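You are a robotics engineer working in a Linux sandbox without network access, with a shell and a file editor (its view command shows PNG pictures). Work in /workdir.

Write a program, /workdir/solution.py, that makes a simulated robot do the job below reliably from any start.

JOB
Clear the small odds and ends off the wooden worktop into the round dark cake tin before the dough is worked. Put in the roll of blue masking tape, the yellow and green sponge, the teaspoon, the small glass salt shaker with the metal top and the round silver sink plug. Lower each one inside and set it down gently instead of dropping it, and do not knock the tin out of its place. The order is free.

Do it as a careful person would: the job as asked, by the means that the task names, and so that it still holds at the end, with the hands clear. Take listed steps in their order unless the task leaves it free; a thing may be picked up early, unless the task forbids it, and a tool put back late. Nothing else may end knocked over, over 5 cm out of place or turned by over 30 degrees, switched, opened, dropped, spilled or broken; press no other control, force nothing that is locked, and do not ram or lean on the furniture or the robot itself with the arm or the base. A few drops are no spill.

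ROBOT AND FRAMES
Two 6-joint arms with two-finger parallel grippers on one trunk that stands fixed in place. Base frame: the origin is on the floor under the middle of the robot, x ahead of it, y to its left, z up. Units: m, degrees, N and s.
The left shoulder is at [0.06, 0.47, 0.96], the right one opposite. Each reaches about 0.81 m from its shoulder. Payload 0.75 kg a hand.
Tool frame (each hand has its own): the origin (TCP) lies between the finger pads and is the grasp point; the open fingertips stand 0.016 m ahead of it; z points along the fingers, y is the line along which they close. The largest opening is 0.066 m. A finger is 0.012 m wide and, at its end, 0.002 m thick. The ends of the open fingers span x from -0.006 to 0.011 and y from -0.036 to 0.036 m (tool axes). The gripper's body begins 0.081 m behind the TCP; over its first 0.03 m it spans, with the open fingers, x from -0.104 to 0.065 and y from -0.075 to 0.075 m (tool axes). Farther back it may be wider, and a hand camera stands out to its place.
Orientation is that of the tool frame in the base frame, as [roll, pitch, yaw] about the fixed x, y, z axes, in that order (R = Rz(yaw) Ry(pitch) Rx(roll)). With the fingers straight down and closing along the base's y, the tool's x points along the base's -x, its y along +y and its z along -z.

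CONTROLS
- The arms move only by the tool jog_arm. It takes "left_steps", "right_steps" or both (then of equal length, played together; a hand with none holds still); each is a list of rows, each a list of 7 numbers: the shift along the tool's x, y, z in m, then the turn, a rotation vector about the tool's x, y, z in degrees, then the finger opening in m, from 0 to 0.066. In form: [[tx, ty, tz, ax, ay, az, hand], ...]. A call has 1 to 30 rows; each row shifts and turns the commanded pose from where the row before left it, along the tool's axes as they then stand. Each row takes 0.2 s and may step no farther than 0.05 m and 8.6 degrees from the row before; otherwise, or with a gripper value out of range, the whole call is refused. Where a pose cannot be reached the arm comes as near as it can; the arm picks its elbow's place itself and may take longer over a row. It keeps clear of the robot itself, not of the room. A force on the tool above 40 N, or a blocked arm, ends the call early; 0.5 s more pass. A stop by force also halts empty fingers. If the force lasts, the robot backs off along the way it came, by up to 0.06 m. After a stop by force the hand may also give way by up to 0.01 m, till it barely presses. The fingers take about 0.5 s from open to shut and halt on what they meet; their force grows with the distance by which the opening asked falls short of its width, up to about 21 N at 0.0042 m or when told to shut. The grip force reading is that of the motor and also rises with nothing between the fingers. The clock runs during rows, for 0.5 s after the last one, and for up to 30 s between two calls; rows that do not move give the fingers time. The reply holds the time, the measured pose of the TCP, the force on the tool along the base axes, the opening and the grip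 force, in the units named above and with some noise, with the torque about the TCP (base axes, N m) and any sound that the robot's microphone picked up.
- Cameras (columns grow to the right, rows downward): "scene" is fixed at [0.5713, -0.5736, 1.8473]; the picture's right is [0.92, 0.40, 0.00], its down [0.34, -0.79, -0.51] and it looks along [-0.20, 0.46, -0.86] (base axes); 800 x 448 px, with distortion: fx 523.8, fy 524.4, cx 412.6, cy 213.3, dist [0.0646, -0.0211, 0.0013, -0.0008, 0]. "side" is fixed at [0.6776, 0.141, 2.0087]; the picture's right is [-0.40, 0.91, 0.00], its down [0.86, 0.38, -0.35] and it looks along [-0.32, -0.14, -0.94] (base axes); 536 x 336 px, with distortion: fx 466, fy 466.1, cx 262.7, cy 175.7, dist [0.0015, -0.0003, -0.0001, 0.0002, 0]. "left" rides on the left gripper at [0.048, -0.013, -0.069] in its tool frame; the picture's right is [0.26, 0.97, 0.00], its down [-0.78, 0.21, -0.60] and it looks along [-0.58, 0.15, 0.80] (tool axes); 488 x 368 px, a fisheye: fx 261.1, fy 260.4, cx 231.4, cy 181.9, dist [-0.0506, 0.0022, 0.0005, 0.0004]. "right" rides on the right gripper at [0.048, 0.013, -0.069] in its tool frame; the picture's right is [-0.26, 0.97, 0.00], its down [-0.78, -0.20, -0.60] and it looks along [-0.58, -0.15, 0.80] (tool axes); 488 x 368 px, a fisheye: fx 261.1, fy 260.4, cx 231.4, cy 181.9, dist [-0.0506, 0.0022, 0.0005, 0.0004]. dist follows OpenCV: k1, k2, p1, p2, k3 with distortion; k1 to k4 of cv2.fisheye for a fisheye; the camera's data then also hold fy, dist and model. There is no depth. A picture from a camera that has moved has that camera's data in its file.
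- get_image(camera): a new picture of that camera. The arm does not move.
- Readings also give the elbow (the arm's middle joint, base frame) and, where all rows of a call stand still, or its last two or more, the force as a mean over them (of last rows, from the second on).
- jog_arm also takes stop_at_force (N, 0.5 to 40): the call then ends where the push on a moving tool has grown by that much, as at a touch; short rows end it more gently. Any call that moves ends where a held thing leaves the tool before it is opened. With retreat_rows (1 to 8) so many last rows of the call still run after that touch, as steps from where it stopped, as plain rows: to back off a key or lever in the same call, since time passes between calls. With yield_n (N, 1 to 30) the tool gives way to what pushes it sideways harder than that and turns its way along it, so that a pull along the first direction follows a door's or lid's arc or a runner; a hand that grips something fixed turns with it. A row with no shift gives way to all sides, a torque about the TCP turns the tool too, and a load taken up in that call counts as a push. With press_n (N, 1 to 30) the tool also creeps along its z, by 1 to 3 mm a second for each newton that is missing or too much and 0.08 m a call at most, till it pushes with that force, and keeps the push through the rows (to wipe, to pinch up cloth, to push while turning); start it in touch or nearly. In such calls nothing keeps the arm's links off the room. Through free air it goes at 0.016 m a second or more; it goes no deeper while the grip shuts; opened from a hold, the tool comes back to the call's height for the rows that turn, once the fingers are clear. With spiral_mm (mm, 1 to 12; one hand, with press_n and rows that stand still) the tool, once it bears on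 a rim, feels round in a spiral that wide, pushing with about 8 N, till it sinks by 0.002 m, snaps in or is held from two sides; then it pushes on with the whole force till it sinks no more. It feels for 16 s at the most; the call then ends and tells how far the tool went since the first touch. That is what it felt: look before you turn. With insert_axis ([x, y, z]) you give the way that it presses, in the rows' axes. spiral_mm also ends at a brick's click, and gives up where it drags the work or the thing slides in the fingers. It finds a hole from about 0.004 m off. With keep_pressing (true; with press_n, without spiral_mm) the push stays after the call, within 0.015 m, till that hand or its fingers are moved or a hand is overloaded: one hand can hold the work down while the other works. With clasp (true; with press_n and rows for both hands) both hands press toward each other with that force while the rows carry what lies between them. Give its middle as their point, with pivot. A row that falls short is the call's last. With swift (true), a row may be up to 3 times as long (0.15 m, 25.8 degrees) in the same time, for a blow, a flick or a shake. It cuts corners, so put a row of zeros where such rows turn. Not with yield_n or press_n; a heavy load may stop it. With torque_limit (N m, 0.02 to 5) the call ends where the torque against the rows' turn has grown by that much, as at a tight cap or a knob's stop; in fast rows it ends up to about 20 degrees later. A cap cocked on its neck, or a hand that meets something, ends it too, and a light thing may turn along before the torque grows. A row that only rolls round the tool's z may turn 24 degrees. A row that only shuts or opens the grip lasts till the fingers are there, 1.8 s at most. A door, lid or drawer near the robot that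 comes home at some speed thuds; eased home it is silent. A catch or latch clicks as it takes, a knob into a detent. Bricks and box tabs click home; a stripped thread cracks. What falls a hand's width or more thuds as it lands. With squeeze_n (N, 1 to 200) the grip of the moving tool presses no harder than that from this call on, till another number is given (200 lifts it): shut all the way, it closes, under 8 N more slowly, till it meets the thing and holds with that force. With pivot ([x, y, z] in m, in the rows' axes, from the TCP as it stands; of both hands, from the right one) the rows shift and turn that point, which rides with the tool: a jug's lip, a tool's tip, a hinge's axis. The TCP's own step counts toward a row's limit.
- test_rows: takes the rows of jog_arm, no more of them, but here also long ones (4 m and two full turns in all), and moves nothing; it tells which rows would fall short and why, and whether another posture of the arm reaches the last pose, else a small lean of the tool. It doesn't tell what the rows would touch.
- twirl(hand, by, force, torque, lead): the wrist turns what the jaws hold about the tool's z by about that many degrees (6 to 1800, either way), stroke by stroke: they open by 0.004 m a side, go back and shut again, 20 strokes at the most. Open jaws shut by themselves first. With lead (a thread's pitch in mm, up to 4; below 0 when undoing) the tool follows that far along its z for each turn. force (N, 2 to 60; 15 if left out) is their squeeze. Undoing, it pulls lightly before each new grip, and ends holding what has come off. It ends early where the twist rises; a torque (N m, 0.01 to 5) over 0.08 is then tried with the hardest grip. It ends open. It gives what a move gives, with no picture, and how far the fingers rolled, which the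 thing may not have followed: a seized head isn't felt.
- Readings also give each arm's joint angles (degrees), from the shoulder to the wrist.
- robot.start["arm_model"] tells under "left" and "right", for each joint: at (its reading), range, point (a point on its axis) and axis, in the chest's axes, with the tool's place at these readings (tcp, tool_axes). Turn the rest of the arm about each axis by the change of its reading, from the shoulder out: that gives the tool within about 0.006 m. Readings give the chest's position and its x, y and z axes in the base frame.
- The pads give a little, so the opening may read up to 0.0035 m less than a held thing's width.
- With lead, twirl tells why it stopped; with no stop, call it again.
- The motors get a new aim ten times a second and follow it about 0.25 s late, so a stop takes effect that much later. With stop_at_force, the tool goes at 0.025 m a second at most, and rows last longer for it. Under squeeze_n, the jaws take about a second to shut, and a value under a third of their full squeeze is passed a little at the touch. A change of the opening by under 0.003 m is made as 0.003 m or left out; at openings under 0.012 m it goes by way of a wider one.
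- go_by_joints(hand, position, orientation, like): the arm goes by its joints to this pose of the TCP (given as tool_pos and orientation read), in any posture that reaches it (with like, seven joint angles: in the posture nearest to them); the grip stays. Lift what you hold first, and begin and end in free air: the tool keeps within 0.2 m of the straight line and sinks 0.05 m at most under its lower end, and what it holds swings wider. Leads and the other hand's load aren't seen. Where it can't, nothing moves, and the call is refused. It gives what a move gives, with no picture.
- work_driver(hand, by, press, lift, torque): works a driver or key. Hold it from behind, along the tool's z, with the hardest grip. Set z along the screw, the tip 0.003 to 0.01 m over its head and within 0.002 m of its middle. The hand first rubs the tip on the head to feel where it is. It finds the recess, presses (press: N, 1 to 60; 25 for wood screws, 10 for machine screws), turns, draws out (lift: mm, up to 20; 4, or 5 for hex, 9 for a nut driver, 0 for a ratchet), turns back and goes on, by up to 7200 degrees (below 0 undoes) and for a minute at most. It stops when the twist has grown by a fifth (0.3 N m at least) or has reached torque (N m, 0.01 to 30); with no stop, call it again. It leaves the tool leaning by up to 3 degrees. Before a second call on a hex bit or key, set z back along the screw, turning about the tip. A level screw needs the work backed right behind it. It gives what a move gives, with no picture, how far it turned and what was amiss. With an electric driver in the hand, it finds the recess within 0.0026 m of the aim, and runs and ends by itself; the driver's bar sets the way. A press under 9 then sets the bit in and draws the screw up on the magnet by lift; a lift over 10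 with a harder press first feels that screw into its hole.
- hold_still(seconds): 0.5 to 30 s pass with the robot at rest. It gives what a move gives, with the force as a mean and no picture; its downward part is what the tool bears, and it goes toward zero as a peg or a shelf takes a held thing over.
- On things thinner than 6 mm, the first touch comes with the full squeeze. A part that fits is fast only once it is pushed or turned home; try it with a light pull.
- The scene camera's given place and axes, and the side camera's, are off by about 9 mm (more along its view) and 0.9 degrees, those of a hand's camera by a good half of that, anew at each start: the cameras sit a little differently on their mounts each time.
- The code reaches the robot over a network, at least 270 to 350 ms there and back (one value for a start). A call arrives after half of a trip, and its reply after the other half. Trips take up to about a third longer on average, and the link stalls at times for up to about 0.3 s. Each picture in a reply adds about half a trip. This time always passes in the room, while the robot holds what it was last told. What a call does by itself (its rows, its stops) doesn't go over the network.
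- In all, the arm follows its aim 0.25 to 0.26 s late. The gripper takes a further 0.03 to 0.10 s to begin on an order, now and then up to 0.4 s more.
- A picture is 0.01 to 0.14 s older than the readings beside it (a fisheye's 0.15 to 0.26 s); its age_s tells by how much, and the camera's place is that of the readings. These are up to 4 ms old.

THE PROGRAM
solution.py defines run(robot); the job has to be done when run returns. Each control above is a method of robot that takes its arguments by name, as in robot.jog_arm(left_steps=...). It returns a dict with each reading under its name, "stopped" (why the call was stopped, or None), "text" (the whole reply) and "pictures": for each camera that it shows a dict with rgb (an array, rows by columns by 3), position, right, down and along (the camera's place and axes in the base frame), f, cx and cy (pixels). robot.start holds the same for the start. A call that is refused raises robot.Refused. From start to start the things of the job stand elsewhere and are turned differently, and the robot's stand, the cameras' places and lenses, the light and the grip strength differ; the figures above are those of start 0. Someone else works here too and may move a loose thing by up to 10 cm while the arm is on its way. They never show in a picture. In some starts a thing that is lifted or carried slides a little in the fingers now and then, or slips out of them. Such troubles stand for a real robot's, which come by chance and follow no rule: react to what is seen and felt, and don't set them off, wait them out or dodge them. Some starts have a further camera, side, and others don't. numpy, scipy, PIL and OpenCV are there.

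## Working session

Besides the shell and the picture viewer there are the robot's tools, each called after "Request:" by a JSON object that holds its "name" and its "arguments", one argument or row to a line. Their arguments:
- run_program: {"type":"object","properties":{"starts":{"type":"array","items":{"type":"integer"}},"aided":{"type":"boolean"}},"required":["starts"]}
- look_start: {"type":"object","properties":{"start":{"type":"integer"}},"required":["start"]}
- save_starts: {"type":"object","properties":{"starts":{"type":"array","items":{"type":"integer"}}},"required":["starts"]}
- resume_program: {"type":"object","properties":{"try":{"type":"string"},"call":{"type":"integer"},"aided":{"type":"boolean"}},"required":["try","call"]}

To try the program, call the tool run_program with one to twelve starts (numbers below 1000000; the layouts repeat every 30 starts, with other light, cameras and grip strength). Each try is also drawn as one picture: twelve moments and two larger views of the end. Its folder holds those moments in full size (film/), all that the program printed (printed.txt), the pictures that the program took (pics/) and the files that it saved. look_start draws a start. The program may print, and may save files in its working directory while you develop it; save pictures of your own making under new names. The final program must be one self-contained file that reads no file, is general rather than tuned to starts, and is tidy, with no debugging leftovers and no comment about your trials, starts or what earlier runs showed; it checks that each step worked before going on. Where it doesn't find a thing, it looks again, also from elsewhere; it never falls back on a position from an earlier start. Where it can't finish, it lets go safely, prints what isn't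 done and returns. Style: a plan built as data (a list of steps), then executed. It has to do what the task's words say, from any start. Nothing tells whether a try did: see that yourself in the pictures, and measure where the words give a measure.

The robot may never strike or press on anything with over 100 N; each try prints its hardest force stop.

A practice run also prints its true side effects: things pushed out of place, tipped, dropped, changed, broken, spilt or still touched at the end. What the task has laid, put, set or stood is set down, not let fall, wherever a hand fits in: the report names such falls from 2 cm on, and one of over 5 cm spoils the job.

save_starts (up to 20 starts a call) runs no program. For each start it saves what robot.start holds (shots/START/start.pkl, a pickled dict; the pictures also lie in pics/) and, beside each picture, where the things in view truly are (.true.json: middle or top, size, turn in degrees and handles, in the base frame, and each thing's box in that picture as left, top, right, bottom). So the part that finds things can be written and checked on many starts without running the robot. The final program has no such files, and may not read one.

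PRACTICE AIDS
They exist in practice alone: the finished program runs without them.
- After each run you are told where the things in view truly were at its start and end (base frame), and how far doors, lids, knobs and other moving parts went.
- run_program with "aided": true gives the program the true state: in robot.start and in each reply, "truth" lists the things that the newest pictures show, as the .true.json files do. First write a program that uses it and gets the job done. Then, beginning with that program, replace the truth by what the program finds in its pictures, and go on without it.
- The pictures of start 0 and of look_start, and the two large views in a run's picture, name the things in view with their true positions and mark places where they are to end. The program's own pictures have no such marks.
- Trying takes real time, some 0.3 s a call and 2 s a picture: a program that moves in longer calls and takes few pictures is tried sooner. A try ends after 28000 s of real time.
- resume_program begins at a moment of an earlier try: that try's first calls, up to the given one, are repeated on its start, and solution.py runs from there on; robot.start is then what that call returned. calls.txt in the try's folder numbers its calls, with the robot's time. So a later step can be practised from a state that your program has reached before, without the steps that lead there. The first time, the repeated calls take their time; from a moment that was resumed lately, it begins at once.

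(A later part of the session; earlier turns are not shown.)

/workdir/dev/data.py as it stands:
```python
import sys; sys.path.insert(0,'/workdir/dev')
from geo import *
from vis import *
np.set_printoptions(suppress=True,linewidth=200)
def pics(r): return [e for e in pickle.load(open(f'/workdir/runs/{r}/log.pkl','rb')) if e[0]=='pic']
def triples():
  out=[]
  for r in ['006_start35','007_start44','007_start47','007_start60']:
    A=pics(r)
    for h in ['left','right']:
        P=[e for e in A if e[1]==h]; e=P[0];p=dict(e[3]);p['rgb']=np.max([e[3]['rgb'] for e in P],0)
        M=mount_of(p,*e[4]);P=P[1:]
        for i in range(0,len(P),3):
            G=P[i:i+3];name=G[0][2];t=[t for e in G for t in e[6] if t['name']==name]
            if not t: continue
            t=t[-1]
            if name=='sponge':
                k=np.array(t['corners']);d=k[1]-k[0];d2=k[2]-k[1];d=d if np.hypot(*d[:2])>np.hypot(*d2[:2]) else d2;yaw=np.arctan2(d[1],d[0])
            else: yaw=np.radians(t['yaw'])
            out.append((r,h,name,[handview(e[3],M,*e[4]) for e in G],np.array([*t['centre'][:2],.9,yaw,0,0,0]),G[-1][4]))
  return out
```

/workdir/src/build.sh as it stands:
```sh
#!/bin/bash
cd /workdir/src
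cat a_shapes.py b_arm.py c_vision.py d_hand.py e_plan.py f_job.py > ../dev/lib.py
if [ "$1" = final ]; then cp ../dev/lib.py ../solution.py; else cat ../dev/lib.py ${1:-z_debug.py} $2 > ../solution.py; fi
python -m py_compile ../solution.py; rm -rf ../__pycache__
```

```bash
cd /workdir; cat src/f_job.py; cat dev/t15.py; cat dev/t9.py | head -60
```

```text
# ---------------------------------------------------------------- the job

LOOKOUTS = {"left": (0.14, 0.31, 0.47), "right": (-0.16, -0.33, -0.5)}
LOOKOUT_X, LOOKOUT_Z = 0.29, 1.16
ATTEMPTS = 4


class Job:
    def __init__(self, robot):
        self.robot = robot
        self.hands = {side: Hand(robot, side) for side in SHOULDERS}
        self.poses = {}
        self.packed = set()

    def solids(self, *but):
        return solids_of({name: pose for name, pose in self.poses.items() if name not in but})

    def note(self, name, pose):
        """Take a new pose of a thing. What lies in the tin goes along with it."""
        if name == TIN:
            for inside in self.packed:
                self.poses[inside] = self.poses[inside] + np.r_[(pose - self.poses[TIN])[:3], 0]
        self.poses[name] = np.array(pose)

    # -- looking

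    def go_to_lookout(self, hand, y):
        position = np.array([LOOKOUT_X, y, LOOKOUT_Z])
        if np.linalg.norm(hand.position - position) > 0.03:
            hand.travel(position, attitude(0, 0), self.solids(), 0.02)

    def park(self, hand):
        self.go_to_lookout(hand, LOOKOUTS[hand.side][-1])

    def survey(self):
        """Look over the whole worktop from both hands and the fixed cameras, and note what lies on it."""
        views = []
        for side, hand in self.hands.items():
            for y in LOOKOUTS[side]:
                self.go_to_lookout(hand, y)
                views.append((hand.look(), hand))
        for camera in ("scene", "side"):
            if camera in self.robot.start["pictures"]:
                views.append((View(self.robot.get_image(camera=camera)["pictures"][camera]), None))
        for name in (TIN, TAPE, SPONGE, PLUG, SPOON, SHAKER, MILL):
            if name in self.packed:
                continue
            found = []
            for view, hand in views:
                region = WORKSPACE if hand is None else (WORKSPACE[0], around(view.origin, 0.3)[1])
                sighting = find(view, name, region, np.zeros(3) if hand is None else hand.tilt, 0.0 if hand is None else 0.03)
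                if sighting:
                    found.append((sighting, view))
            if found:
                best = max((sighting for sighting, _ in found), key=lambda sighting: sighting.score)
                agreed = [(sighting, view) for sighting, view in found if apart(sighting.pose, best.pose) < 0.05]
                self.note(name, np.r_[np.median([sighting.pose[:2] for sighting, _ in agreed], 0), TABLE, best.pose[3]])
                for sighting, view in agreed:
                    if name in (PLUG, SPOON):
                        view.hide((placed(SHAPES[name].skin, sighting.pose) - view.pivot) @ spin(sighting.tilt) + view.pivot)
            elif name != TIN:
                self.poses.pop(name, None)

    def check_neighbours(self, view, hand, name):
        """Correct the places of the tall things near a thing from a view of it."""
        for other in (TIN, MILL, SHAKER):
            if other != name and other in self.poses and other not in self.packed and apart(self.poses[other], self.poses[name]) < 0.25:
                sighting = find(view, other, around(self.poses[other], 0.04), hand.tilt, 0.0)
                if sighting:
                    self.note(other, sighting.pose)

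    def refine(self, hand, name, views):
        """Fit a thing and the hand's tilt to all the views of it; False if they do not agree."""
        shape = SHAPES[name]
        prior = np.r_[self.poses[name][:2], TABLE, self.poses[name][3], hand.tilt]
        spread = np.array([0.015, 0.015, 0.004, 0.15 * bool(shape.period), 0.04, 0.04, 0.01])
        sighting = fit(views, shape.outlines, prior, spread, np.r_[self.poses[name], hand.tilt], (24, 16, 12, 8, 5, 3, 3))
        if sighting.quality < shape.least_quality:
            return False
        self.note(name, sighting.pose)
        hand.tilt = sighting.tilt
        return True

    def sight(self, hand, name):
        """Find a thing anew near where it was, in a fresh view."""
        view = hand.look()
        sighting = find(view, name, around(self.poses[name], 0.13), hand.tilt, 0.03)
        if sighting is None:
            raise Setback(f"the {name} is not where it was")
        if SHAPES[name].period:
            period = SHAPES[name].period
            sighting.pose[3] -= period * np.round((sighting.pose[3] - self.poses[name][3]) / period)
        self.note(name, sighting.pose)
        hand.tilt = sighting.tilt
        return view

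    # -- choosing

    def goals_of(self, step):
        support = step.support if step.support in self.packed else TIN
        spot = self.poses[support][:3] + step.spot
        if support != step.support:
            spot[2] += TIN_FLOOR - SHAPES[step.support].height
        return turned_to(spot, step.yaws)

    def goal_solids(self, name):
        return [solid for solid in self.solids(name) if solid[4] > TABLE + 0.05]

    def choose(self, step):
        """The move into the tin or, where that is cramped, one to a handier place on the worktop."""
        name, goals = step.name, self.goals_of(step)
        source, solids, goal_solids = self.poses[name], self.solids(name), self.goal_solids(name)
        direct = choose_move(name, source, goals, solids, goal_solids)
        if direct.room > ENOUGH_ROOM - REGRASP_COST:
            return direct, True
        best, best_room = direct, direct.room + REGRASP_COST
        puts = {side: grasp_rooms(side, name, goals, goal_solids, False) for side in SHOULDERS}
        if max(room.max() for room, _ in puts.values()) > best_room:
            for stages in self.free_places(name):
                onward = [best_move(name, side, stages, goals, grasp_rooms(side, name, stages, solids, True), put)
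                          for side, put in puts.items()]
                second = max(onward, key=lambda move: move.score)
                first = choose_move(name, source, sources_of(name, second.source), solids, solids)
                if min(first.room, second.room) > best_room + 0.001:
                    best, best_room = first, min(first.room, second.room)
                if best_room > ENOUGH_ROOM:
                    break
        return best, best is direct

    def free_places(self, name, count=14):
        """Poses for a thing on the bare worktop, within the area that things were seen to stand on, nearest the tin first."""
        xs, ys = np.meshgrid(*(np.arange(low, high, 0.03) for low, high in WORKSPACE))
        places = []
        for x, y in sorted(zip(xs.flat, ys.flat), key=lambda place: apart(place, self.poses[TIN])):
            poses = turned_to(np.array([x, y, TABLE]), ALL_YAWS if SHAPES[name].period else [0])
            skins = placed(SHAPES[name].skin, poses)
            on_worktop = ((skins[..., :2] > self.worktop[0]) & (skins[..., :2] < self.worktop[1])).all((1, 2))
            free = on_worktop & (clearance(skins, self.solids(name)) > 0.03)
            if free.any() and apart((x, y), self.poses[TIN]) > 0.13:
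                places.append(poses[free] if SHAPES[name].period else sources_of(name, poses[0]))
            if len(places) == count:
                break
        return places

    # -- picking up

    def grasp_of(self, move):
        pose = self.poses[move.name]
        pose = pose if SHAPES[move.name].period else np.r_[pose[:3], move.source[3]]
        return pose, *grasp_pose(move.name, pose, move.hold, move.lean)

    def still_good(self, move):
        pose = self.grasp_of(move)[0]
        room = grasp_rooms(move.side, move.name, pose[None], self.solids(move.name), True, [move.hold], np.array([move.lean]))[0]
        return room.item() > max(min(move.room - 0.003, 0.009), 0.002) and apart(pose, move.source) < 0.06

    def hover(self, hand, position, rotation, height, margin, solids):
        """The pose on the way in at a height over a grasp, raised until it keeps a margin."""
        position = position + height * way_in(rotation)
        while hand.room(position, rotation, solids) < margin:
            position = position + 0.01 * UP
        return position, rotation

    def close_in(self, move):
        """Bring the open hand just over the thing, looking as it goes. False if the move no longer suits."""
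        name, hand = move.name, self.hands[move.side]
        grip = GRIPS[name]
        near = SHAPES[name].height - move.hold[2] + grip.depth + 0.012
        hand.travel(*self.hover(hand, *self.grasp_of(move)[1:], near + 0.06, 0.03, self.solids()), self.solids(), 0.025)
        views = [self.sight(hand, name)]
        for _ in range(5):
            self.check_neighbours(views[0], hand, name)
            if not self.still_good(move):
                return False
            _, position, rotation = self.grasp_of(move)
            height = hand.position[2] - position[2]
            goal = position + max(near, height - 0.07) * way_in(rotation)
            if len(views) > 1 and np.linalg.norm(goal - hand.position) < 0.006:
                return True
            if apart(goal, hand.position) > 0.02 + (height - near) * max(np.tan(move.lean), 0):
                hand.travel(goal, rotation, self.solids(), min(0.015, hand.room(goal, rotation, self.solids())))
            else:
                hand.move(goal, rotation)
            views.append(hand.look())
            if not self.refine(hand, name, views):
                hand.move(hand.position + 0.06 * UP)
                return False
        return False

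    def pick_up(self, move):
        name, hand = move.name, self.hands[move.side]
        grip = GRIPS[name]
        pose, position, rotation = self.grasp_of(move)
        hand.opening = grip.opening
        hand.settle(position + (hand.position[2] - position[2] - 0.004) * way_in(rotation), rotation, 0.0012)
        hand.move(position, rotation, speed=0.006, tolerance=0.006)
        hand.set_opening(min(grip.widths[1], grip.opening), 0.007)
        hand.set_opening(0, squeeze_n=grip.squeeze)
        if not grip.widths[0] < hand.width < grip.widths[1]:
            raise Setback(f"the fingers shut to {hand.width * 1000:.1f} mm, not on the {name}")
        hand.load = (placed(SHAPES[name].skin, pose) - position) @ rotation
        hand.move(hand.position + 0.03 * UP, speed=0.01)
        self.check_hold(hand, name)

    def check_hold(self, hand, name):
        if hand.width < GRIPS[name].widths[0]:
            raise Setback(f"the {name} has left the fingers")

    # -- setting down

    def set_down(self, hand, name, position):
        """Lower the load until it rests, let go, and rise clear. Returns how far above the aim it came to rest."""
        hand.move(np.r_[position[:2], max(hand.position[2] - 0.012, position[2] + 0.02)], speed=0.006)
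        touched = hand.lower(position - 0.012 * UP, position[2])
        self.check_hold(hand, name)
        above = hand.position[2] - position[2]
        print(f"  {name}: {'touched' if touched else 'no touch'} {above * 1000:+.1f} mm from the aim")
        hand.set_opening(GRIPS[name].release, 0.004)
        hand.load = None
        hand.move(hand.position + (TABLE + SHAPES[SHAKER].height + 0.04 - hand.position[2]).clip(0.04) * UP, speed=0.01)
        hand.set_opening(WIDE_OPEN)
        return above

    def put_on_worktop(self, move):
        name, hand = move.name, self.hands[move.side]
        position, rotation = grasp_pose(name, move.goal, move.hold, move.lean)
        hand.travel(position + 0.035 * UP, rotation, self.solids(name), 0.02)
        self.check_hold(hand, name)
        self.set_down(hand, name, position)
        self.note(name, move.goal)

    def put_in_tin(self, move, step):
        name, hand = move.name, self.hands[move.side]
        views = []
        for height in (0.035, 0.012, 0.012, 0.012):
            goals = self.goals_of(step)
            rooms, twists = grasp_rooms(move.side, name, goals, self.goal_solids(name), False, [move.hold], np.array([move.lean]))
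            chosen = np.argmax(np.minimum(rooms, ENOUGH_ROOM) - 0.002 * np.abs(np.angle(np.exp(1j * (goals[:, 3] - move.goal[3])))))
            if rooms.flat[chosen] < 0:
                raise Setback(f"no room to lower the {name} into the tin")
            position, rotation = grasp_pose(name, goals[chosen], move.hold, move.lean)
            over = position + (TABLE + TIN_RIM + height - goals[0, 2]) * UP
            if len(views) > 1 and np.linalg.norm(over - hand.position) < 0.01:
                break
            if views and apart(over, hand.position) < 0.03:
                hand.move(over, rotation)
            else:
                hand.travel(over, rotation, self.solids(name), 0.02)
            self.check_hold(hand, name)
            views = views + [hand.look()] if views else [self.sight(hand, TIN)]
            if len(views) > 1 and not self.refine(hand, TIN, views):
                views = []
        hand.settle(over - 0.003 * UP, rotation, 0.002)
        self.set_down(hand, name, position)
        self.poses[name] = goals[chosen]
        self.packed.add(name)

    # -- the steps

    def stow(self, step):
        """Bring one thing into the tin, by way of the worktop if it needs another grip."""
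        for _ in range(6):
            if step.name not in self.poses:
                raise Setback(f"the {step.name} is not to be seen")
            move, into_tin = self.choose(step)
            print(f"{step.name}: {move.side} hand, lean {np.degrees(move.lean):.0f}, room {move.room * 1000:.0f} mm,",
                  "into the tin" if into_tin else "to a handier place")
            if move.room < 0:
                raise Setback(f"no room to take the {step.name}")
            self.park(self.hands["left" if move.side == "right" else "right"])
            if self.close_in(move):
                self.pick_up(move)
                if into_tin:
                    return self.put_in_tin(move, step)
                self.put_on_worktop(move)
        raise Setback(f"no good grip on the {step.name}")

    def let_go(self):
        for hand in self.hands.values():
            if hand.opening < WIDE_OPEN or hand.position[2] < TABLE + 0.12:
                hand.load = None
                hand.set_opening(min(hand.width + 0.012, WIDE_OPEN), 0.004)
                hand.move(hand.position + 0.08 * UP, tolerance=0.1)
                hand.set_opening(WIDE_OPEN)

    def execute(self, step):
        for _ in range(ATTEMPTS):
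            try:
                return self.stow(step)
            except Setback as setback:
                print(f"{step.name}: {setback}")
                self.let_go()
                self.survey()

    def run(self):
        self.survey()
        feet = np.vstack([placed(SHAPES[name].skin, pose) for name, pose in self.poses.items()])[:, :2]
        self.worktop = feet.min(0) + 0.015, feet.max(0) - 0.015
        for step in make_plan(self.poses):
            self.execute(step)
        for hand in self.hands.values():
            self.park(hand)
        left = [name for name in ORDER if name not in self.packed]
        print("Not done: " + ", ".join(left) if left else "All five things are in the tin.")


def run(robot):
    Job(robot).run()
from t12 import *
class R: pass
for i in map(int,sys.argv[1:]):
    r=R();r.start=geo.start(i);j=Job(r);j.poses=tw(i);t0=time.time()
    feet=np.vstack([placed(SHAPES[n].skin,p) for n,p in j.poses.items()])[:,:2];j.worktop=feet.min(0)+.015,feet.max(0)-.015
    plan=make_plan(j.poses);t1=time.time();out=[]
    for st in plan:
        for k in range(3):
            m,d=j.choose(st);out.append(f'{st.name[-4:]} {m.side[0]}{np.degrees(m.lean):3.0f} {m.room*1e3:2.0f}'+('' if d else f' ->{m.goal[:2].round(2)}'))
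            j.poses[st.name]=m.goal
            if d: j.packed.add(st.name);break
    print(i,' | '.join(out),round(t1-t0,1),round(time.time()-t1,1))
from data import *
from plan import *
import time
def world(i):
    T=truth(i);W={}
    for n,t in T.items():
        if n not in SOLID: continue
        if n=='sponge':
            k=np.array(t['corners']);d=k[1]-k[0];d2=k[2]-k[1];d=d if np.hypot(*d[:2])>np.hypot(*d2[:2]) else d2;yaw=np.arctan2(d[1],d[0])
        else: yaw=np.radians(t['yaw'])
        W[n]=np.array([*t['centre'][:2],.9,yaw])
    MILL={1:(.45,-.53),2:(.4,-.53),3:(.45,-.58),6:(.45,-.53),10:(.45,-.58),11:(.45,-.58),23:(.45,-.53),26:(.45,-.58),20:(.45,-.58),18:(.45,-.58),17:(.4,-.53)}
    if 'salt mill' not in W and i in MILL: W['salt mill']=np.array([*MILL[i],.9,0])
    return W
SPOT={'plug':(.05,.022,.004),'sponge':(-.022,0,.004),'teaspoon':(-.022,0,.036),'masking tape':(-.027,0,.041),'salt shaker':(.048,-.046,.004)}
ARM={'plug':'right','sponge':'right'}
ALL=np.radians(np.arange(0,360,10))
if __name__=='__main__':
  for i in range(30):
    W=world(i);t0=time.time();picks={};left=dict(W);obs={}
    for n in SPOT:
        del left[n];obs[n]=[solid(k,v) for k,v in left.items()]
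        picks[n]=options(ARM.get(n,'left'),n,W[n],ALL if GRIP[n][3] else W[n][3]+np.array([0,np.pi]),obs[n])
    res=[]
    for m in (1,-1):
      for phi in np.radians(np.arange(0,360,20)):
        sc=[];info=[]
        for n,s in SPOT.items():
            at=W['cake tin'][:3]+rot(2,phi)@(np.array(s)*[1,m,1])
            yaws=ALL[::2] if GRIP[n][3] else phi+np.pi/2+(np.array([0,np.pi]) if n=='sponge' else np.radians([0,-15,15,-30,30,180,165,195,150,210]))
            pl=options(ARM.get(n,'left'),n,at,yaws,[o for o in obs[n] if o[4]>.95]).max(2);pk=picks[n].max(2)
            c=np.minimum(np.minimum(pl,pk),.025)-abs(LEANS)*1e-3;k=np.unravel_index(c.argmax(),c.shape);sc.append(c[k]);info.append(f'{n[-4:]} {np.degrees(LEANS[k[1]]):3.0f} {pk[k]*1e3:4.0f}/{pl[k]*1e3:4.0f}')
            if c[k]<-.5: break
        res.append((min(sc)+.1*np.mean(sc),m,round(np.degrees(phi)),info))
    b=max(res);print(f'{i:2d} {b[0]*1e3:5.1f} {b[1]:2d} {b[2]:3d}',' | '.join(b[3]),sum(r[0]>.008 for r in res),round(time.time()-t0,1))
```

```bash
cd /workdir/src && ./build.sh && ls -la ../solution.py && ls ../runs
```

```text
-rw-r--r-- 1 agent agent 53014 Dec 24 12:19 ../solution.py
003_start1
004_start7
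005_start7
006_start35
006_start44
006_start47
006_start60
007_start44
007_start47
007_start60
008_start7
```

Request:
{"name": "run_program", "arguments": {
  "starts": [1,7],
  "aided": true
}}

```text
start 1: the program ran to its end; ended at 878 s after 392 calls; force stops 0; side effects: salt shaker was dropped, not set down; masking tape was dropped, not set down; sponge was dropped, not set down; sink sink drain1 plug was dropped, not set down; picture: runs/009_start1/film.png
truly, at the start (base frame, m): masking tape middle [0.445, 0.431, 0.912], turned -25.0 degrees; cake tin middle [0.402, -0.024, 0.937], turned -78.0 degrees; sponge middle [0.43, -0.4, 0.916]; teaspoon middle [0.434, 0.239, 0.907], turned 19.0 degrees; salt shaker middle [0.31, 0.196, 0.944], turned 24.0 degrees; plug middle [0.328, -0.25, 0.913], turned -14.0 degrees
truly, at the end (base frame, m): masking tape middle [0.417, -0.061, 0.937], turned -58.0 degrees; cake tin middle [0.402, -0.024, 0.937], turned -77.0 degrees; sponge middle [0.384, -0.003, 0.922]; teaspoon middle [0.379, -0.043, 0.934], turned -23.0 degrees; salt shaker middle [0.364, 0.044, 0.974], turned 46.0 degrees; plug middle [0.45, 0.003, 0.917], turned 1.0 degrees; salt mill middle [0.45, -0.53, 0.99], turned -90.0 degrees; kitchen scale tare button middle [0.309, 0.755, 0.919], slid to -0.0 (shut 0.0, open 0.002); kitchen scale middle [0.395, 0.81, 0.909], turned -90.0 degrees
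truly, parts that move: kitchen scale tare button slides from 0 (shut) to 2 (open) mm: -0 at the start, -0 to -0 on the way, -0 at the end; right pantry cupboard door turns from 0 (shut) to 108 (open) degrees: 0 at the start, 0 to 0 on the way, 0 at the end; top tool unit drawer slides from 0 (shut) to 475 (open) mm: 0 at the start, 0 to 0 on the way, 0 at the end; second tool unit drawer slides from 0 (shut) to 475 (open) mm: 0 at the start, 0 to 0 on the way, 0 at the end

   survey ke tin [-6  0] z0.0 | - | g tape [-3  0] z0.0 | - | plug [-124   25] z0.0 | shaker [  26 -125] z0.0 | - 
salt shaker: right hand, lean -30, room 10 mm, into the tin
      [773s r 27r  [0.3895, -0.086, 1.0738] w66.1 g0.0 F[-9.7, -8.5, -3.3]  ]
salt shaker: the salt shaker is not where it was
      [777s l 17r  [0.2904, 0.1407, 1.16] w66.1 g0.1 F[-11.4, 16.7, -15.3]  ]
      [781s l 10r  [0.2915, 0.3097, 1.1611] w66.1 g0.1 F[10.3, -8.1, 11.3]  ]
      [784s l 10r  [0.29, 0.4699, 1.1578] w66.1 g0.1 F[12.0, -1.7, 8.1]  ]
      [790s r 21r  [0.2897, -0.1594, 1.1616] w66.1 g0.1 F[1.4, -0.2, -8.0]  ]
      [793s r 10r  [0.2901, -0.3293, 1.1612] w66.1 g0.1 F[9.9, 6.6, 10.0]  ]
      [796s r 10r  [0.2887, -0.4998, 1.1594] w66.1 g0.1 F[7.2, 0.9, 4.5]  ]
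   survey ke tin [-6  0] z0.0 | - | g tape [-3  0] z0.0 | - | plug [-124   25] z0.0 | shaker [  26 -124] z0.0 | - 
salt shaker: right hand, lean -30, room 10 mm, into the tin
      [812s r 27r  [0.3915, -0.0862, 1.0751] w66.1 g0.1 F[-12.0, -12.1, -5.6]  ]
salt shaker: the salt shaker is not where it was
      [817s l 17r  [0.2908, 0.1417, 1.1593] w66.1 g0.1 F[-10.6, 15.8, -14.6]  ]
      [820s l 10r  [0.2893, 0.308, 1.1586] w66.1 g0.2 F[9.5, -8.3, 10.0]  ]
      [823s l 10r  [0.2902, 0.4697, 1.1622] w66.1 g0.0 F[11.9, -1.2, 7.7]  ]
      [829s r 21r  [0.2892, -0.158, 1.1624] w66.1 g0.0 F[1.2, 0.1, -7.6]  ]
      [832s r 10r  [0.2909, -0.3305, 1.1581] w66.1 g0.0 F[10.5, 7.5, 10.9]  ]
      [836s r 10r  [0.288, -0.4992, 1.161] w66.1 g0.1 F[10.8, -0.5, 8.3]  ]
   survey ke tin [-6  0] z0.0 | - | g tape [-3  0] z0.0 | - | plug [-124   25] z0.0 | shaker [  27 -125] z0.0 | - 
salt shaker: right hand, lean -30, room 10 mm, into the tin
      [852s r 27r  [0.3928, -0.0853, 1.0735] w66.1 g0.0 F[-10.1, -8.1, -2.7]  ]
salt shaker: the salt shaker is not where it was
      [857s l 17r  [0.2891, 0.1408, 1.1583] w66.1 g0.0 F[-9.9, 15.8, -15.7]  ]
      [860s l 10r  [0.2896, 0.3094, 1.1606] w66.1 g0.0 F[9.8, -7.8, 11.8]  ]
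      [864s l 10r  [0.2904, 0.4727, 1.1596] w66.1 g0.1 F[11.9, -0.2, 8.3]  ]
      [869s r 21r  [0.2887, -0.1605, 1.1627] w66.1 g0.1 F[1.0, 0.5, -7.9]  ]
      [873s r 10r  [0.2897, -0.3306, 1.1581] w66.1 g0.2 F[11.3, 7.4, 10.0]  ]
      [876s r 10r  [0.2906, -0.4986, 1.1597] w66.1 g0.0 F[11.6, -0.2, 8.1]  ]
   survey ke tin [-6  0] z0.0 | - | g tape [-11  -5] z0.0 | - | plug [-124   25] z0.0 | shaker [  26 -125] z0.0 | - 
Not done: plug, sponge, teaspoon, masking tape, salt shaker
cpu 184 robot 876.0

start 7: the program ran to its end; ended at 926 s after 413 calls; force stops 0; side effects: salt shaker was dropped, not set down; teaspoon was dropped, not set down; sponge was dropped, not set down; masking tape was dropped, not set down; sink sink drain1 plug was dropped, not set down; picture: runs/009_start7/film.png
truly, at the start (base frame, m): masking tape middle [0.319, 0.438, 0.912], turned 104.0 degrees; cake tin middle [0.383, 0.01, 0.937], turned -90.0 degrees; sponge middle [0.407, -0.242, 0.916]; teaspoon middle [0.39, 0.224, 0.907], turned -64.0 degrees; salt shaker middle [0.243, 0.157, 0.944], turned 133.0 degrees; plug middle [0.287, -0.206, 0.913], turned 118.0 degrees; salt mill middle [0.4, -0.48, 0.99], turned -90.0 degrees
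truly, at the end (base frame, m): masking tape middle [0.421, -0.001, 0.94], turned 66.0 degrees; cake tin middle [0.383, 0.01, 0.937], turned -90.0 degrees; sponge middle [0.367, 0.019, 0.936]; teaspoon middle [0.404, -0.008, 0.911], turned -85.0 degrees; salt shaker middle [0.444, 0.008, 0.95], turned -114.0 degrees; plug middle [0.347, 0.061, 0.917], turned 131.0 degrees; salt mill middle [0.4, -0.48, 0.99], turned -90.0 degrees; kitchen scale tare button middle [0.259, 0.805, 0.919], slid to -0.0 (shut 0.0, open 0.002)
truly, parts that move: kitchen scale tare button slides from 0 (shut) to 2 (open) mm: -0 at the start, -0 to -0 on the way, -0 at the end; top tool unit drawer slides from 0 (shut) to 475 (open) mm: 0 at the start, 0 to 0 on the way, 0 at the end; left pantry cupboard door turns from 0 (shut) to 108 (open) degrees: 0 at the start, 0 to 0 on the way, 0 at the end
s l 10r  [0.2905, 0.3088, 1.1591] w65.5 g0.2 F[11.1, -9.5, 10.5]  ]
      [814s l 10r  [0.2901, 0.4708, 1.1602] w65.5 g0.1 F[13.1, -2.1, 9.3]  ]
      [821s r 30r  [0.3316, -0.1798, 1.1462] w65.9 g0.0 F[-11.7, -13.7, -14.5]  ]
      [824s r 10r  [0.2901, -0.1589, 1.1594] w65.9 g0.1 F[-7.5, -10.7, -10.2]  ]
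      [827s r 10r  [0.289, -0.332, 1.1611] w65.9 g0.0 F[9.9, 7.9, 11.9]  ]
      [830s r 10r  [0.2892, -0.4995, 1.1614] w65.9 g0.0 F[11.7, 0.1, 9.5]  ]
   survey ke tin [-4  0] z0.0 | - | g tape [-9  6] z0.0 | - | plug [ 41 628] z0.0 | shaker [  66 -484] z0.0 | - 
salt shaker: right hand, lean -35, room 16 mm, into the tin
      [848s r 30r  [0.4822, -0.4829, 1.0802] w65.9 g0.1 F[2.0, -0.3, 7.0]  ]
      [850s r 8r  [0.5056, -0.4726, 1.0699] w65.9 g0.0 F[2.2, 0.4, 7.5]  ]
salt shaker: the salt shaker is not where it was
      [855s l 17r  [0.2911, 0.1395, 1.1583] w65.5 g0.1 F[-10.2, 16.6, -15.2]  ]
      [858s l 10r  [0.2893, 0.3095, 1.1598] w65.5 g0.0 F[11.1, -9.4, 11.4]  ]
      [861s l 10r  [0.2901, 0.4695, 1.1619] w65.5 g0.1 F[12.1, -0.1, 9.2]  ]
      [869s r 30r  [0.3336, -0.181, 1.1475] w65.9 g0.1 F[-10.5, -11.9, -12.4]  ]
      [872s r 10r  [0.2895, -0.1605, 1.1602] w65.9 g0.0 F[-9.2, -14.3, -15.0]  ]
      [875s r 10r  [0.2909, -0.3302, 1.1609] w65.9 g0.1 F[10.5, 7.4, 9.7]  ]
      [878s r 10r  [0.289, -0.4998, 1.1612] w65.9 g0.0 F[12.3, 0.2, 8.9]  ]
   survey ke tin [-4  0] z0.0 | - | g tape [-9  6] z0.0 | - | plug [ 42 626] z0.0 | shaker [  65 -474] z0.0 | - 
salt shaker: right hand, lean -35, room 16 mm, into the tin
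      [895s r 30r  [0.4843, -0.476, 1.0785] w65.9 g0.0 F[1.0, 0.1, 6.0]  ]
      [898s r 7r  [0.5046, -0.4664, 1.0702] w65.9 g0.0 F[2.6, -0.2, 7.3]  ]
salt shaker: the salt shaker is not where it was
      [902s l 17r  [0.2909, 0.1422, 1.1602] w65.5 g0.1 F[-10.1, 17.2, -14.2]  ]
      [905s l 10r  [0.2905, 0.3082, 1.1585] w65.5 g0.2 F[10.9, -9.6, 11.2]  ]
      [909s l 10r  [0.2902, 0.4694, 1.1612] w65.5 g0.0 F[12.4, -0.9, 9.8]  ]
      [916s r 30r  [0.3304, -0.1808, 1.1469] w65.9 g0.0 F[-11.6, -13.7, -14.8]  ]
      [919s r 10r  [0.2878, -0.1596, 1.16] w65.9 g0.0 F[-10.1, -15.5, -16.0]  ]
      [922s r 10r  [0.2898, -0.3312, 1.1612] w65.9 g0.0 F[10.3, 6.6, 11.0]  ]
      [925s r 10r  [0.289, -0.4995, 1.1596] w65.9 g0.1 F[8.9, 0.4, 5.1]  ]
   survey ke tin [-4  0] z0.0 | - | g tape [-9  7] z0.0 | - | plug [ 42 627] z0.0 | shaker [  68 -482] z0.0 | - 
Not done: plug, sponge, teaspoon, masking tape, salt shaker
cpu 184 robot 925.0
```

```bash
cd /workdir/runs; ls 009_start1; head -120 009_start1/printed.txt | cut -c1-220
```

```text
calls.txt
film
film.png
log.pkl
pics
printed.txt
solution.py
      [2s l 5r  [0.2922, 0.139, 1.1576] w66.1 g0.0 F[-4.8, 6.4, -2.6]  ]
      [5s l 10r  [0.2892, 0.3103, 1.1588] w66.1 g0.2 F[11.2, -9.1, 10.4]  ]
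      [9s l 10r  [0.29, 0.4717, 1.1602] w66.1 g0.0 F[12.1, -1.3, 8.7]  ]
      [11s r 7r  [0.2898, -0.1583, 1.1579] w66.1 g0.2 F[10.8, 17.0, 13.1]  ]
      [15s r 10r  [0.2898, -0.3303, 1.1612] w66.1 g0.1 F[9.7, 5.5, 9.5]  ]
      [18s r 10r  [0.2905, -0.5017, 1.1602] w66.1 g0.1 F[10.8, -1.1, 8.3]  ]
   survey ke tin [-6 -1] z0.0 | - | g tape [ -1 -12] z0.0 | sponge [1 5] z0.0 | plug [-3  3] z0.0 | shaker [ -3 -16] z0.0 | aspoon [ -4 -20] z0.0 
plug: right hand, lean 25, room 28 mm, into the tin
      [34s r 14r  [0.2902, -0.2658, 1.0139] w66.1 g0.1 F[9.4, 8.2, 4.1]  ]
   sight plug [-1  3] z-1.0 [ 0.8 -0.1 -0. ] q1.00
   nb ke tin [-2  7] z0.6
      [37s r 7r  [0.3158, -0.2533, 0.9548] w66.1 g0.0 F[0.6, 1.5, 6.9]  ]
   refine True plug [0 1] z-1.5 [-0.1 -0.6 -0.2] q0.81
   nb ke tin [-2  4] z-0.7
      [39s r 2r  [0.3184, -0.255, 0.9512] w40.0 g0.0 F[-1.2, 1.9, 6.9]  ]
      [41s r 7r  [0.3265, -0.2508, 0.929] w40.0 g0.1 F[1.1, 0.3, 6.9]  ]
      [43s r 4r  [0.3263, -0.2514, 0.9277] w23.9 g0.0 F[-4.5, -1.7, 1.4]  ]
      [45s r 2r {'squeeze_n': 200} [0.3265, -0.2514, 0.9276] w19.3 g21.8 F[1.1, 1.3, 7.8]  ]
      [47s r 5r  [0.3266, -0.2498, 0.9565] w19.1 g22.2 F[1.8, 0.6, -10.1]  ]
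      [52s r 21r  [0.4487, 0.0022, 1.0389] w19.1 g22.4 F[-16.8, -20.3, -9.5]  ]
plug: the cake tin is not where it was
      [55s r 5r  [0.4487, 0.0022, 1.039] w31.3 g0.1 F[-2.3, -2.8, -1.8]  ['heard: thud']]
      [57s r 7r  [0.4284, -0.0224, 1.1034] w31.3 g0.0 F[12.1, 14.8, 3.3]  ]
      [58s r 2r  [0.4274, -0.0225, 1.1052] w66.1 g0.1 F[20.4, 25.0, 12.7]  ]
      [63s l 17r  [0.2893, 0.1392, 1.1603] w66.1 g0.0 F[-9.9, 17.2, -15.8]  ]
      [66s l 10r  [0.2895, 0.3076, 1.1589] w66.1 g0.0 F[11.6, -8.9, 11.8]  ]
      [70s l 10r  [0.2894, 0.4724, 1.1617] w66.1 g0.1 F[12.1, -1.4, 8.5]  ]
      [74s r 13r  [0.2898, -0.1614, 1.1585] w66.1 g0.1 F[11.0, 13.3, 8.3]  ]
      [77s r 10r  [0.2896, -0.3302, 1.1611] w66.1 g0.0 F[10.2, 7.1, 9.9]  ]
      [80s r 10r  [0.2906, -0.5002, 1.1587] w66.1 g0.1 F[11.9, -0.2, 8.0]  ]
   survey ke tin [-5 -1] z0.0 | - | g tape [ -1 -11] z0.0 | sponge [2 4] z0.0 | - | shaker [ -2 -17] z0.0 | aspoon [ -5 -20] z0.0 
plug: the plug is not to be seen
      [95s l 17r  [0.2887, 0.1408, 1.1588] w66.1 g0.0 F[-9.8, 15.9, -14.0]  ]
      [98s l 10r  [0.2918, 0.3095, 1.1604] w66.1 g0.1 F[11.2, -8.4, 12.2]  ]
      [102s l 10r  [0.2911, 0.4686, 1.1605] w66.1 g0.1 F[11.1, -0.6, 8.0]  ]
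      [106s r 17r  [0.2899, -0.159, 1.1605] w66.1 g0.1 F[-9.4, -13.3, -13.0]  ]
      [110s r 10r  [0.2896, -0.3299, 1.1591] w66.1 g0.0 F[9.7, 7.5, 10.1]  ]
      [113s r 10r  [0.2893, -0.4997, 1.1607] w66.1 g0.1 F[10.5, -0.1, 8.7]  ]
   survey ke tin [-5 -1] z0.0 | - | g tape [ -1 -12] z0.0 | sponge [2 4] z0.0 | - | shaker [ -3 -16] z0.0 | aspoon [ -6 -19] z0.0 
plug: the plug is not to be seen
      [126s l 17r  [0.2905, 0.1408, 1.1585] w66.1 g0.0 F[-11.1, 16.3, -16.4]  ]
      [130s l 10r  [0.2905, 0.3082, 1.1589] w66.1 g0.1 F[10.3, -7.9, 10.0]  ]
      [133s l 10r  [0.2907, 0.4718, 1.1612] w66.1 g0.1 F[12.9, -1.3, 7.8]  ]
      [138s r 17r  [0.2905, -0.1606, 1.1608] w66.1 g0.0 F[-7.6, -12.5, -10.0]  ]
      [141s r 10r  [0.2905, -0.3317, 1.1607] w66.1 g0.1 F[10.0, 7.3, 10.0]  ]
      [144s r 10r  [0.2894, -0.499, 1.1592] w66.1 g0.1 F[11.1, -0.5, 7.1]  ]
   survey ke tin [-5 -1] z0.0 | - | g tape [ -2 -11] z0.0 | sponge [3 4] z0.0 | - | shaker [ -2 -17] z0.0 | aspoon [ -7 -19] z0.0 
plug: the plug is not to be seen
      [158s l 17r  [0.2887, 0.1399, 1.1595] w66.1 g0.0 F[-10.7, 16.5, -16.2]  ]
      [162s l 10r  [0.2903, 0.3113, 1.1599] w66.1 g0.2 F[11.1, -8.6, 11.3]  ]
      [165s l 10r  [0.2907, 0.4707, 1.159] w66.1 g0.1 F[11.5, -1.5, 8.4]  ]
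      [170s r 17r  [0.2914, -0.1589, 1.1603] w66.1 g0.0 F[-9.1, -12.3, -11.4]  ]
      [173s r 10r  [0.2909, -0.3289, 1.1614] w66.1 g0.1 F[9.8, 7.3, 9.9]  ]
      [177s r 10r  [0.2897, -0.5034, 1.1589] w66.1 g0.1 F[10.5, -0.5, 8.3]  ]
   survey ke tin [-5 -1] z0.0 | - | g tape [ -1 -12] z0.0 | sponge [2 4] z0.0 | - | shaker [ -3 -17] z0.0 | aspoon [ -7 -19] z0.0 
sponge: right hand, lean 0, room 20 mm, into the tin
      [191s r 15r  [0.4337, -0.3959, 1.0166] w66.1 g0.0 F[-5.6, -2.3, 1.8]  ]
   sight sponge [1 1] z0.6 [-0.6 -0.8 -0.2] q1.00
   nb 
      [194s r 6r  [0.4334, -0.4023, 0.962] w66.1 g0.1 F[0.9, 1.1, 6.3]  ]
   refine True sponge [1 0] z0.5 [-1.1 -0.5 -0.2] q1.00
   nb 
      [195s r 2r  [0.4326, -0.4022, 0.9579] w66.1 g0.0 F[1.8, 0.4, 5.8]  ]
      [198s r 8r  [0.4328, -0.4029, 0.9275] w66.1 g0.1 F[1.6, 0.3, 4.9]  ]
      [199s r 2r  [0.4326, -0.4029, 0.9272] w66.1 g0.0 F[1.0, 1.1, 4.9]  ]
      [202s r 3r {'squeeze_n': 8} [0.4328, -0.4029, 0.9255] w47.9 g5.6 F[-2.2, 0.0, 3.3]  ]
      [204s r 5r  [0.4341, -0.4031, 0.956] w43.7 g5.3 F[2.8, 0.6, -6.4]  ]
      [210s r 25r  [0.378, -0.0531, 1.0352] w40.3 g6.3 F[-17.8, -22.2, -11.5]  ]
   sight ke tin [-1  2] z-1.1 [-0.6 -0.1 -0.2] q0.96
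sponge: no room to lower the sponge into the tin
      [213s r 4r  [0.3777, -0.0526, 1.0324] w53.3 g3.8 F[1.4, 2.3, 2.6]  ]
      [215s r 7r  [0.3569, -0.0787, 1.0931] w53.3 g3.7 F[17.8, 22.0, 9.8]  ]
      [216s r 2r  [0.3557, -0.0797, 1.0935] w66.1 g0.0 F[3.9, 4.1, -3.6]  ['heard: thud']]
      [220s l 17r  [0.2898, 0.138, 1.1607] w66.1 g0.0 F[-11.1, 17.6, -17.2]  ]
      [224s l 10r  [0.2893, 0.3095, 1.1598] w66.1 g0.0 F[9.4, -8.7, 10.5]  ]
      [227s l 10r  [0.2897, 0.4713, 1.1595] w66.1 g0.1 F[10.3, -1.6, 8.8]  ]
      [232s r 15r  [0.2916, -0.1595, 1.1576] w66.1 g0.0 F[12.6, 14.9, 11.1]  ]
      [235s r 10r  [0.2905, -0.33, 1.1599] w66.1 g0.1 F[9.8, 6.5, 11.3]  ]
      [238s r 10r  [0.2892, -0.5025, 1.159] w66.1 g0.2 F[10.2, -0.8, 5.7]  ]
   survey ke tin [-6 -2] z0.0 | - | g tape [ -2 -12] z0.0 | - | plug [  5 111] z0.0 | shaker [ -2 -16] z0.0 | aspoon [ -3 -19] z0.0 
sponge: the sponge is not to be seen
      [253s l 17r  [0.2893, 0.139, 1.1609] w66.1 g0.0 F[-10.3, 16.6, -16.3]  ]
      [256s l 10r  [0.2899, 0.3101, 1.1605] w66.1 g0.1 F[10.9, -9.0, 12.2]  ]
      [260s l 10r  [0.2911, 0.4715, 1.1584] w66.1 g0.0 F[12.4, -0.9, 7.9]  ]
      [264s r 17r  [0.2898, -0.1587, 1.1616] w66.1 g0.0 F[-8.9, -14.6, -13.5]  ]
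      [268s r 10r  [0.2892, -0.3293, 1.1593] w66.1 g0.1 F[9.7, 7.4, 10.2]  ]
      [271s r 10r  [0.2888, -0.5011, 1.16] w66.1 g0.0 F[10.2, 0.1, 6.7]  ]
   survey ke tin [-6 -2] z0.0 | - | g tape [ -2 -12] z0.0 | - | plug [  7 108] z0.0 | shaker [ -4 -17] z0.0 | aspoon [ -4 -19] z0.0 
sponge: the sponge is not to be seen
      [285s l 17r  [0.2918, 0.1396, 1.159] w66.1 g0.1 F[-11.4, 17.5, -16.5]  ]
      [288s l 10r  [0.2884, 0.3084, 1.1608] w66.1 g0.1 F[10.2, -9.0, 12.3]  ]
      [292s l 10r  [0.2919, 0.4707, 1.1592] w66.1 g0.0 F[12.3, -1.5, 7.4]  ]
      [296s r 17r  [0.2912, -0.158, 1.1609] w66.1 g0.0 F[-7.5, -12.3, -10.8]  ]
      [300s r 10r  [0.2927, -0.3309, 1.1609] w66.1 g0.0 F[9.4, 7.2, 11.1]  ]
      [303s r 10r  [0.2886, -0.5, 1.1608] w66.1 g0.1 F[11.0, 0.3, 7.2]  ]
   survey ke tin [-6 -2] z0.0 | - | g tape [ -2 -11] z0.0 | - | plug [  5 108] z0.0 | shaker [ -4 -16] z0.0 | aspoon [ -4 -20] z0.0 
sponge: the sponge is not to be seen
      [318s l 17r  [0.2886, 0.1391, 1.1604] w66.1 g0.0 F[2.7, -2.6, 7.2]  ]
      [322s l 10r  [0.2906, 0.3107, 1.161] w66.1 g0.1 F[10.6, -9.0, 11.8]  ]
      [325s l 10r  [0.2901, 0.4699, 1.1602] w66.1 g0.1 F[12.1, -1.4, 8.1]  ]
      [330s r 17r  [0.2894, -0.16, 1.1588] w66.1 g0.1 F[-9.8, -14.0, -13.4]  ]
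      [333s r 10r  [0.29, -0.331, 1.1603] w66.1 g0.1 F[9.7, 7.0, 10.3]  ]
      [336s r 10r  [0.2894, -0.5002, 1.1605] w66.1 g0.1 F[10.5, 0.0, 7.0]  ]
   survey ke tin [-6 -1] z0.0 | - | g tape [ -2 -12] z0.0 | - | plug [  7 109] z0.0 | shaker [ -2 -17] z0.0 | aspoon [ -5 -19] z0.0 
teaspoon: left hand, lean 15, room 10 mm, into the tin
      [351s l 16r  [0.4112, 0.2133, 1.0027] w66.1 g0.0 F[-10.6, 10.8, -2.1]  ]
   sight aspoon [-1 -6] z-0.3 [-0.1 -0.3 -0. ] q0.94
   nb shaker [ -2 -17] z0.0
      [354s l 7r  [0.4266, 0.232, 0.9408] w66.1 g0.1 F[0.9, -1.9, 6.9]  ]
   refine True aspoon [-3 -2] z0.8 [2.2 0.2 0. ] q0.60
   nb shaker [ -2 -17] z0.0
      [356s l 2r  [0.4282, 0.2351, 0.9352] w28.1 g0.1 F[14.0, -11.8, 0.0]  ]
      [357s l 2r  [0.4279, 0.2354, 0.9376] w28.1 g0.1 F[14.3, -11.3, 0.2]  ]
      [359s l 5r  [0.432, 0.2373, 0.9217] w28.1 g0.1 F[0.7, -1.6, 6.6]  ]
      [361s l 4r  [0.4316, 0.2381, 0.9201] w10.1 g0.1 F[2.2, -2.8, 6.0]  ]
      [362s l 2r {'squeeze_n': 200} [0.4321, 0.2384, 0.9197] w5.0 g21.8 F[1.9, -2.2, 6.0]  ]
      [364s l 5r  [0.4309, 0.2378, 0.9497] w5.0 g22.1 F[0.7, -0.5, -9.9]  ]
      [368s l 18r  [0.3892, -0.0157, 1.0283] w5.0 g22.1 F[-17.6, 26.6, -12.5]  ]
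   sight ke tin [-4 -2] z0.6 [2.1 0.1 0. ] q0.57
      [371s l 4r  [0.3962, -0.0126, 1.0077] w5.0 g21.6 F[19.6, -29.3, 7.8]  ]
```

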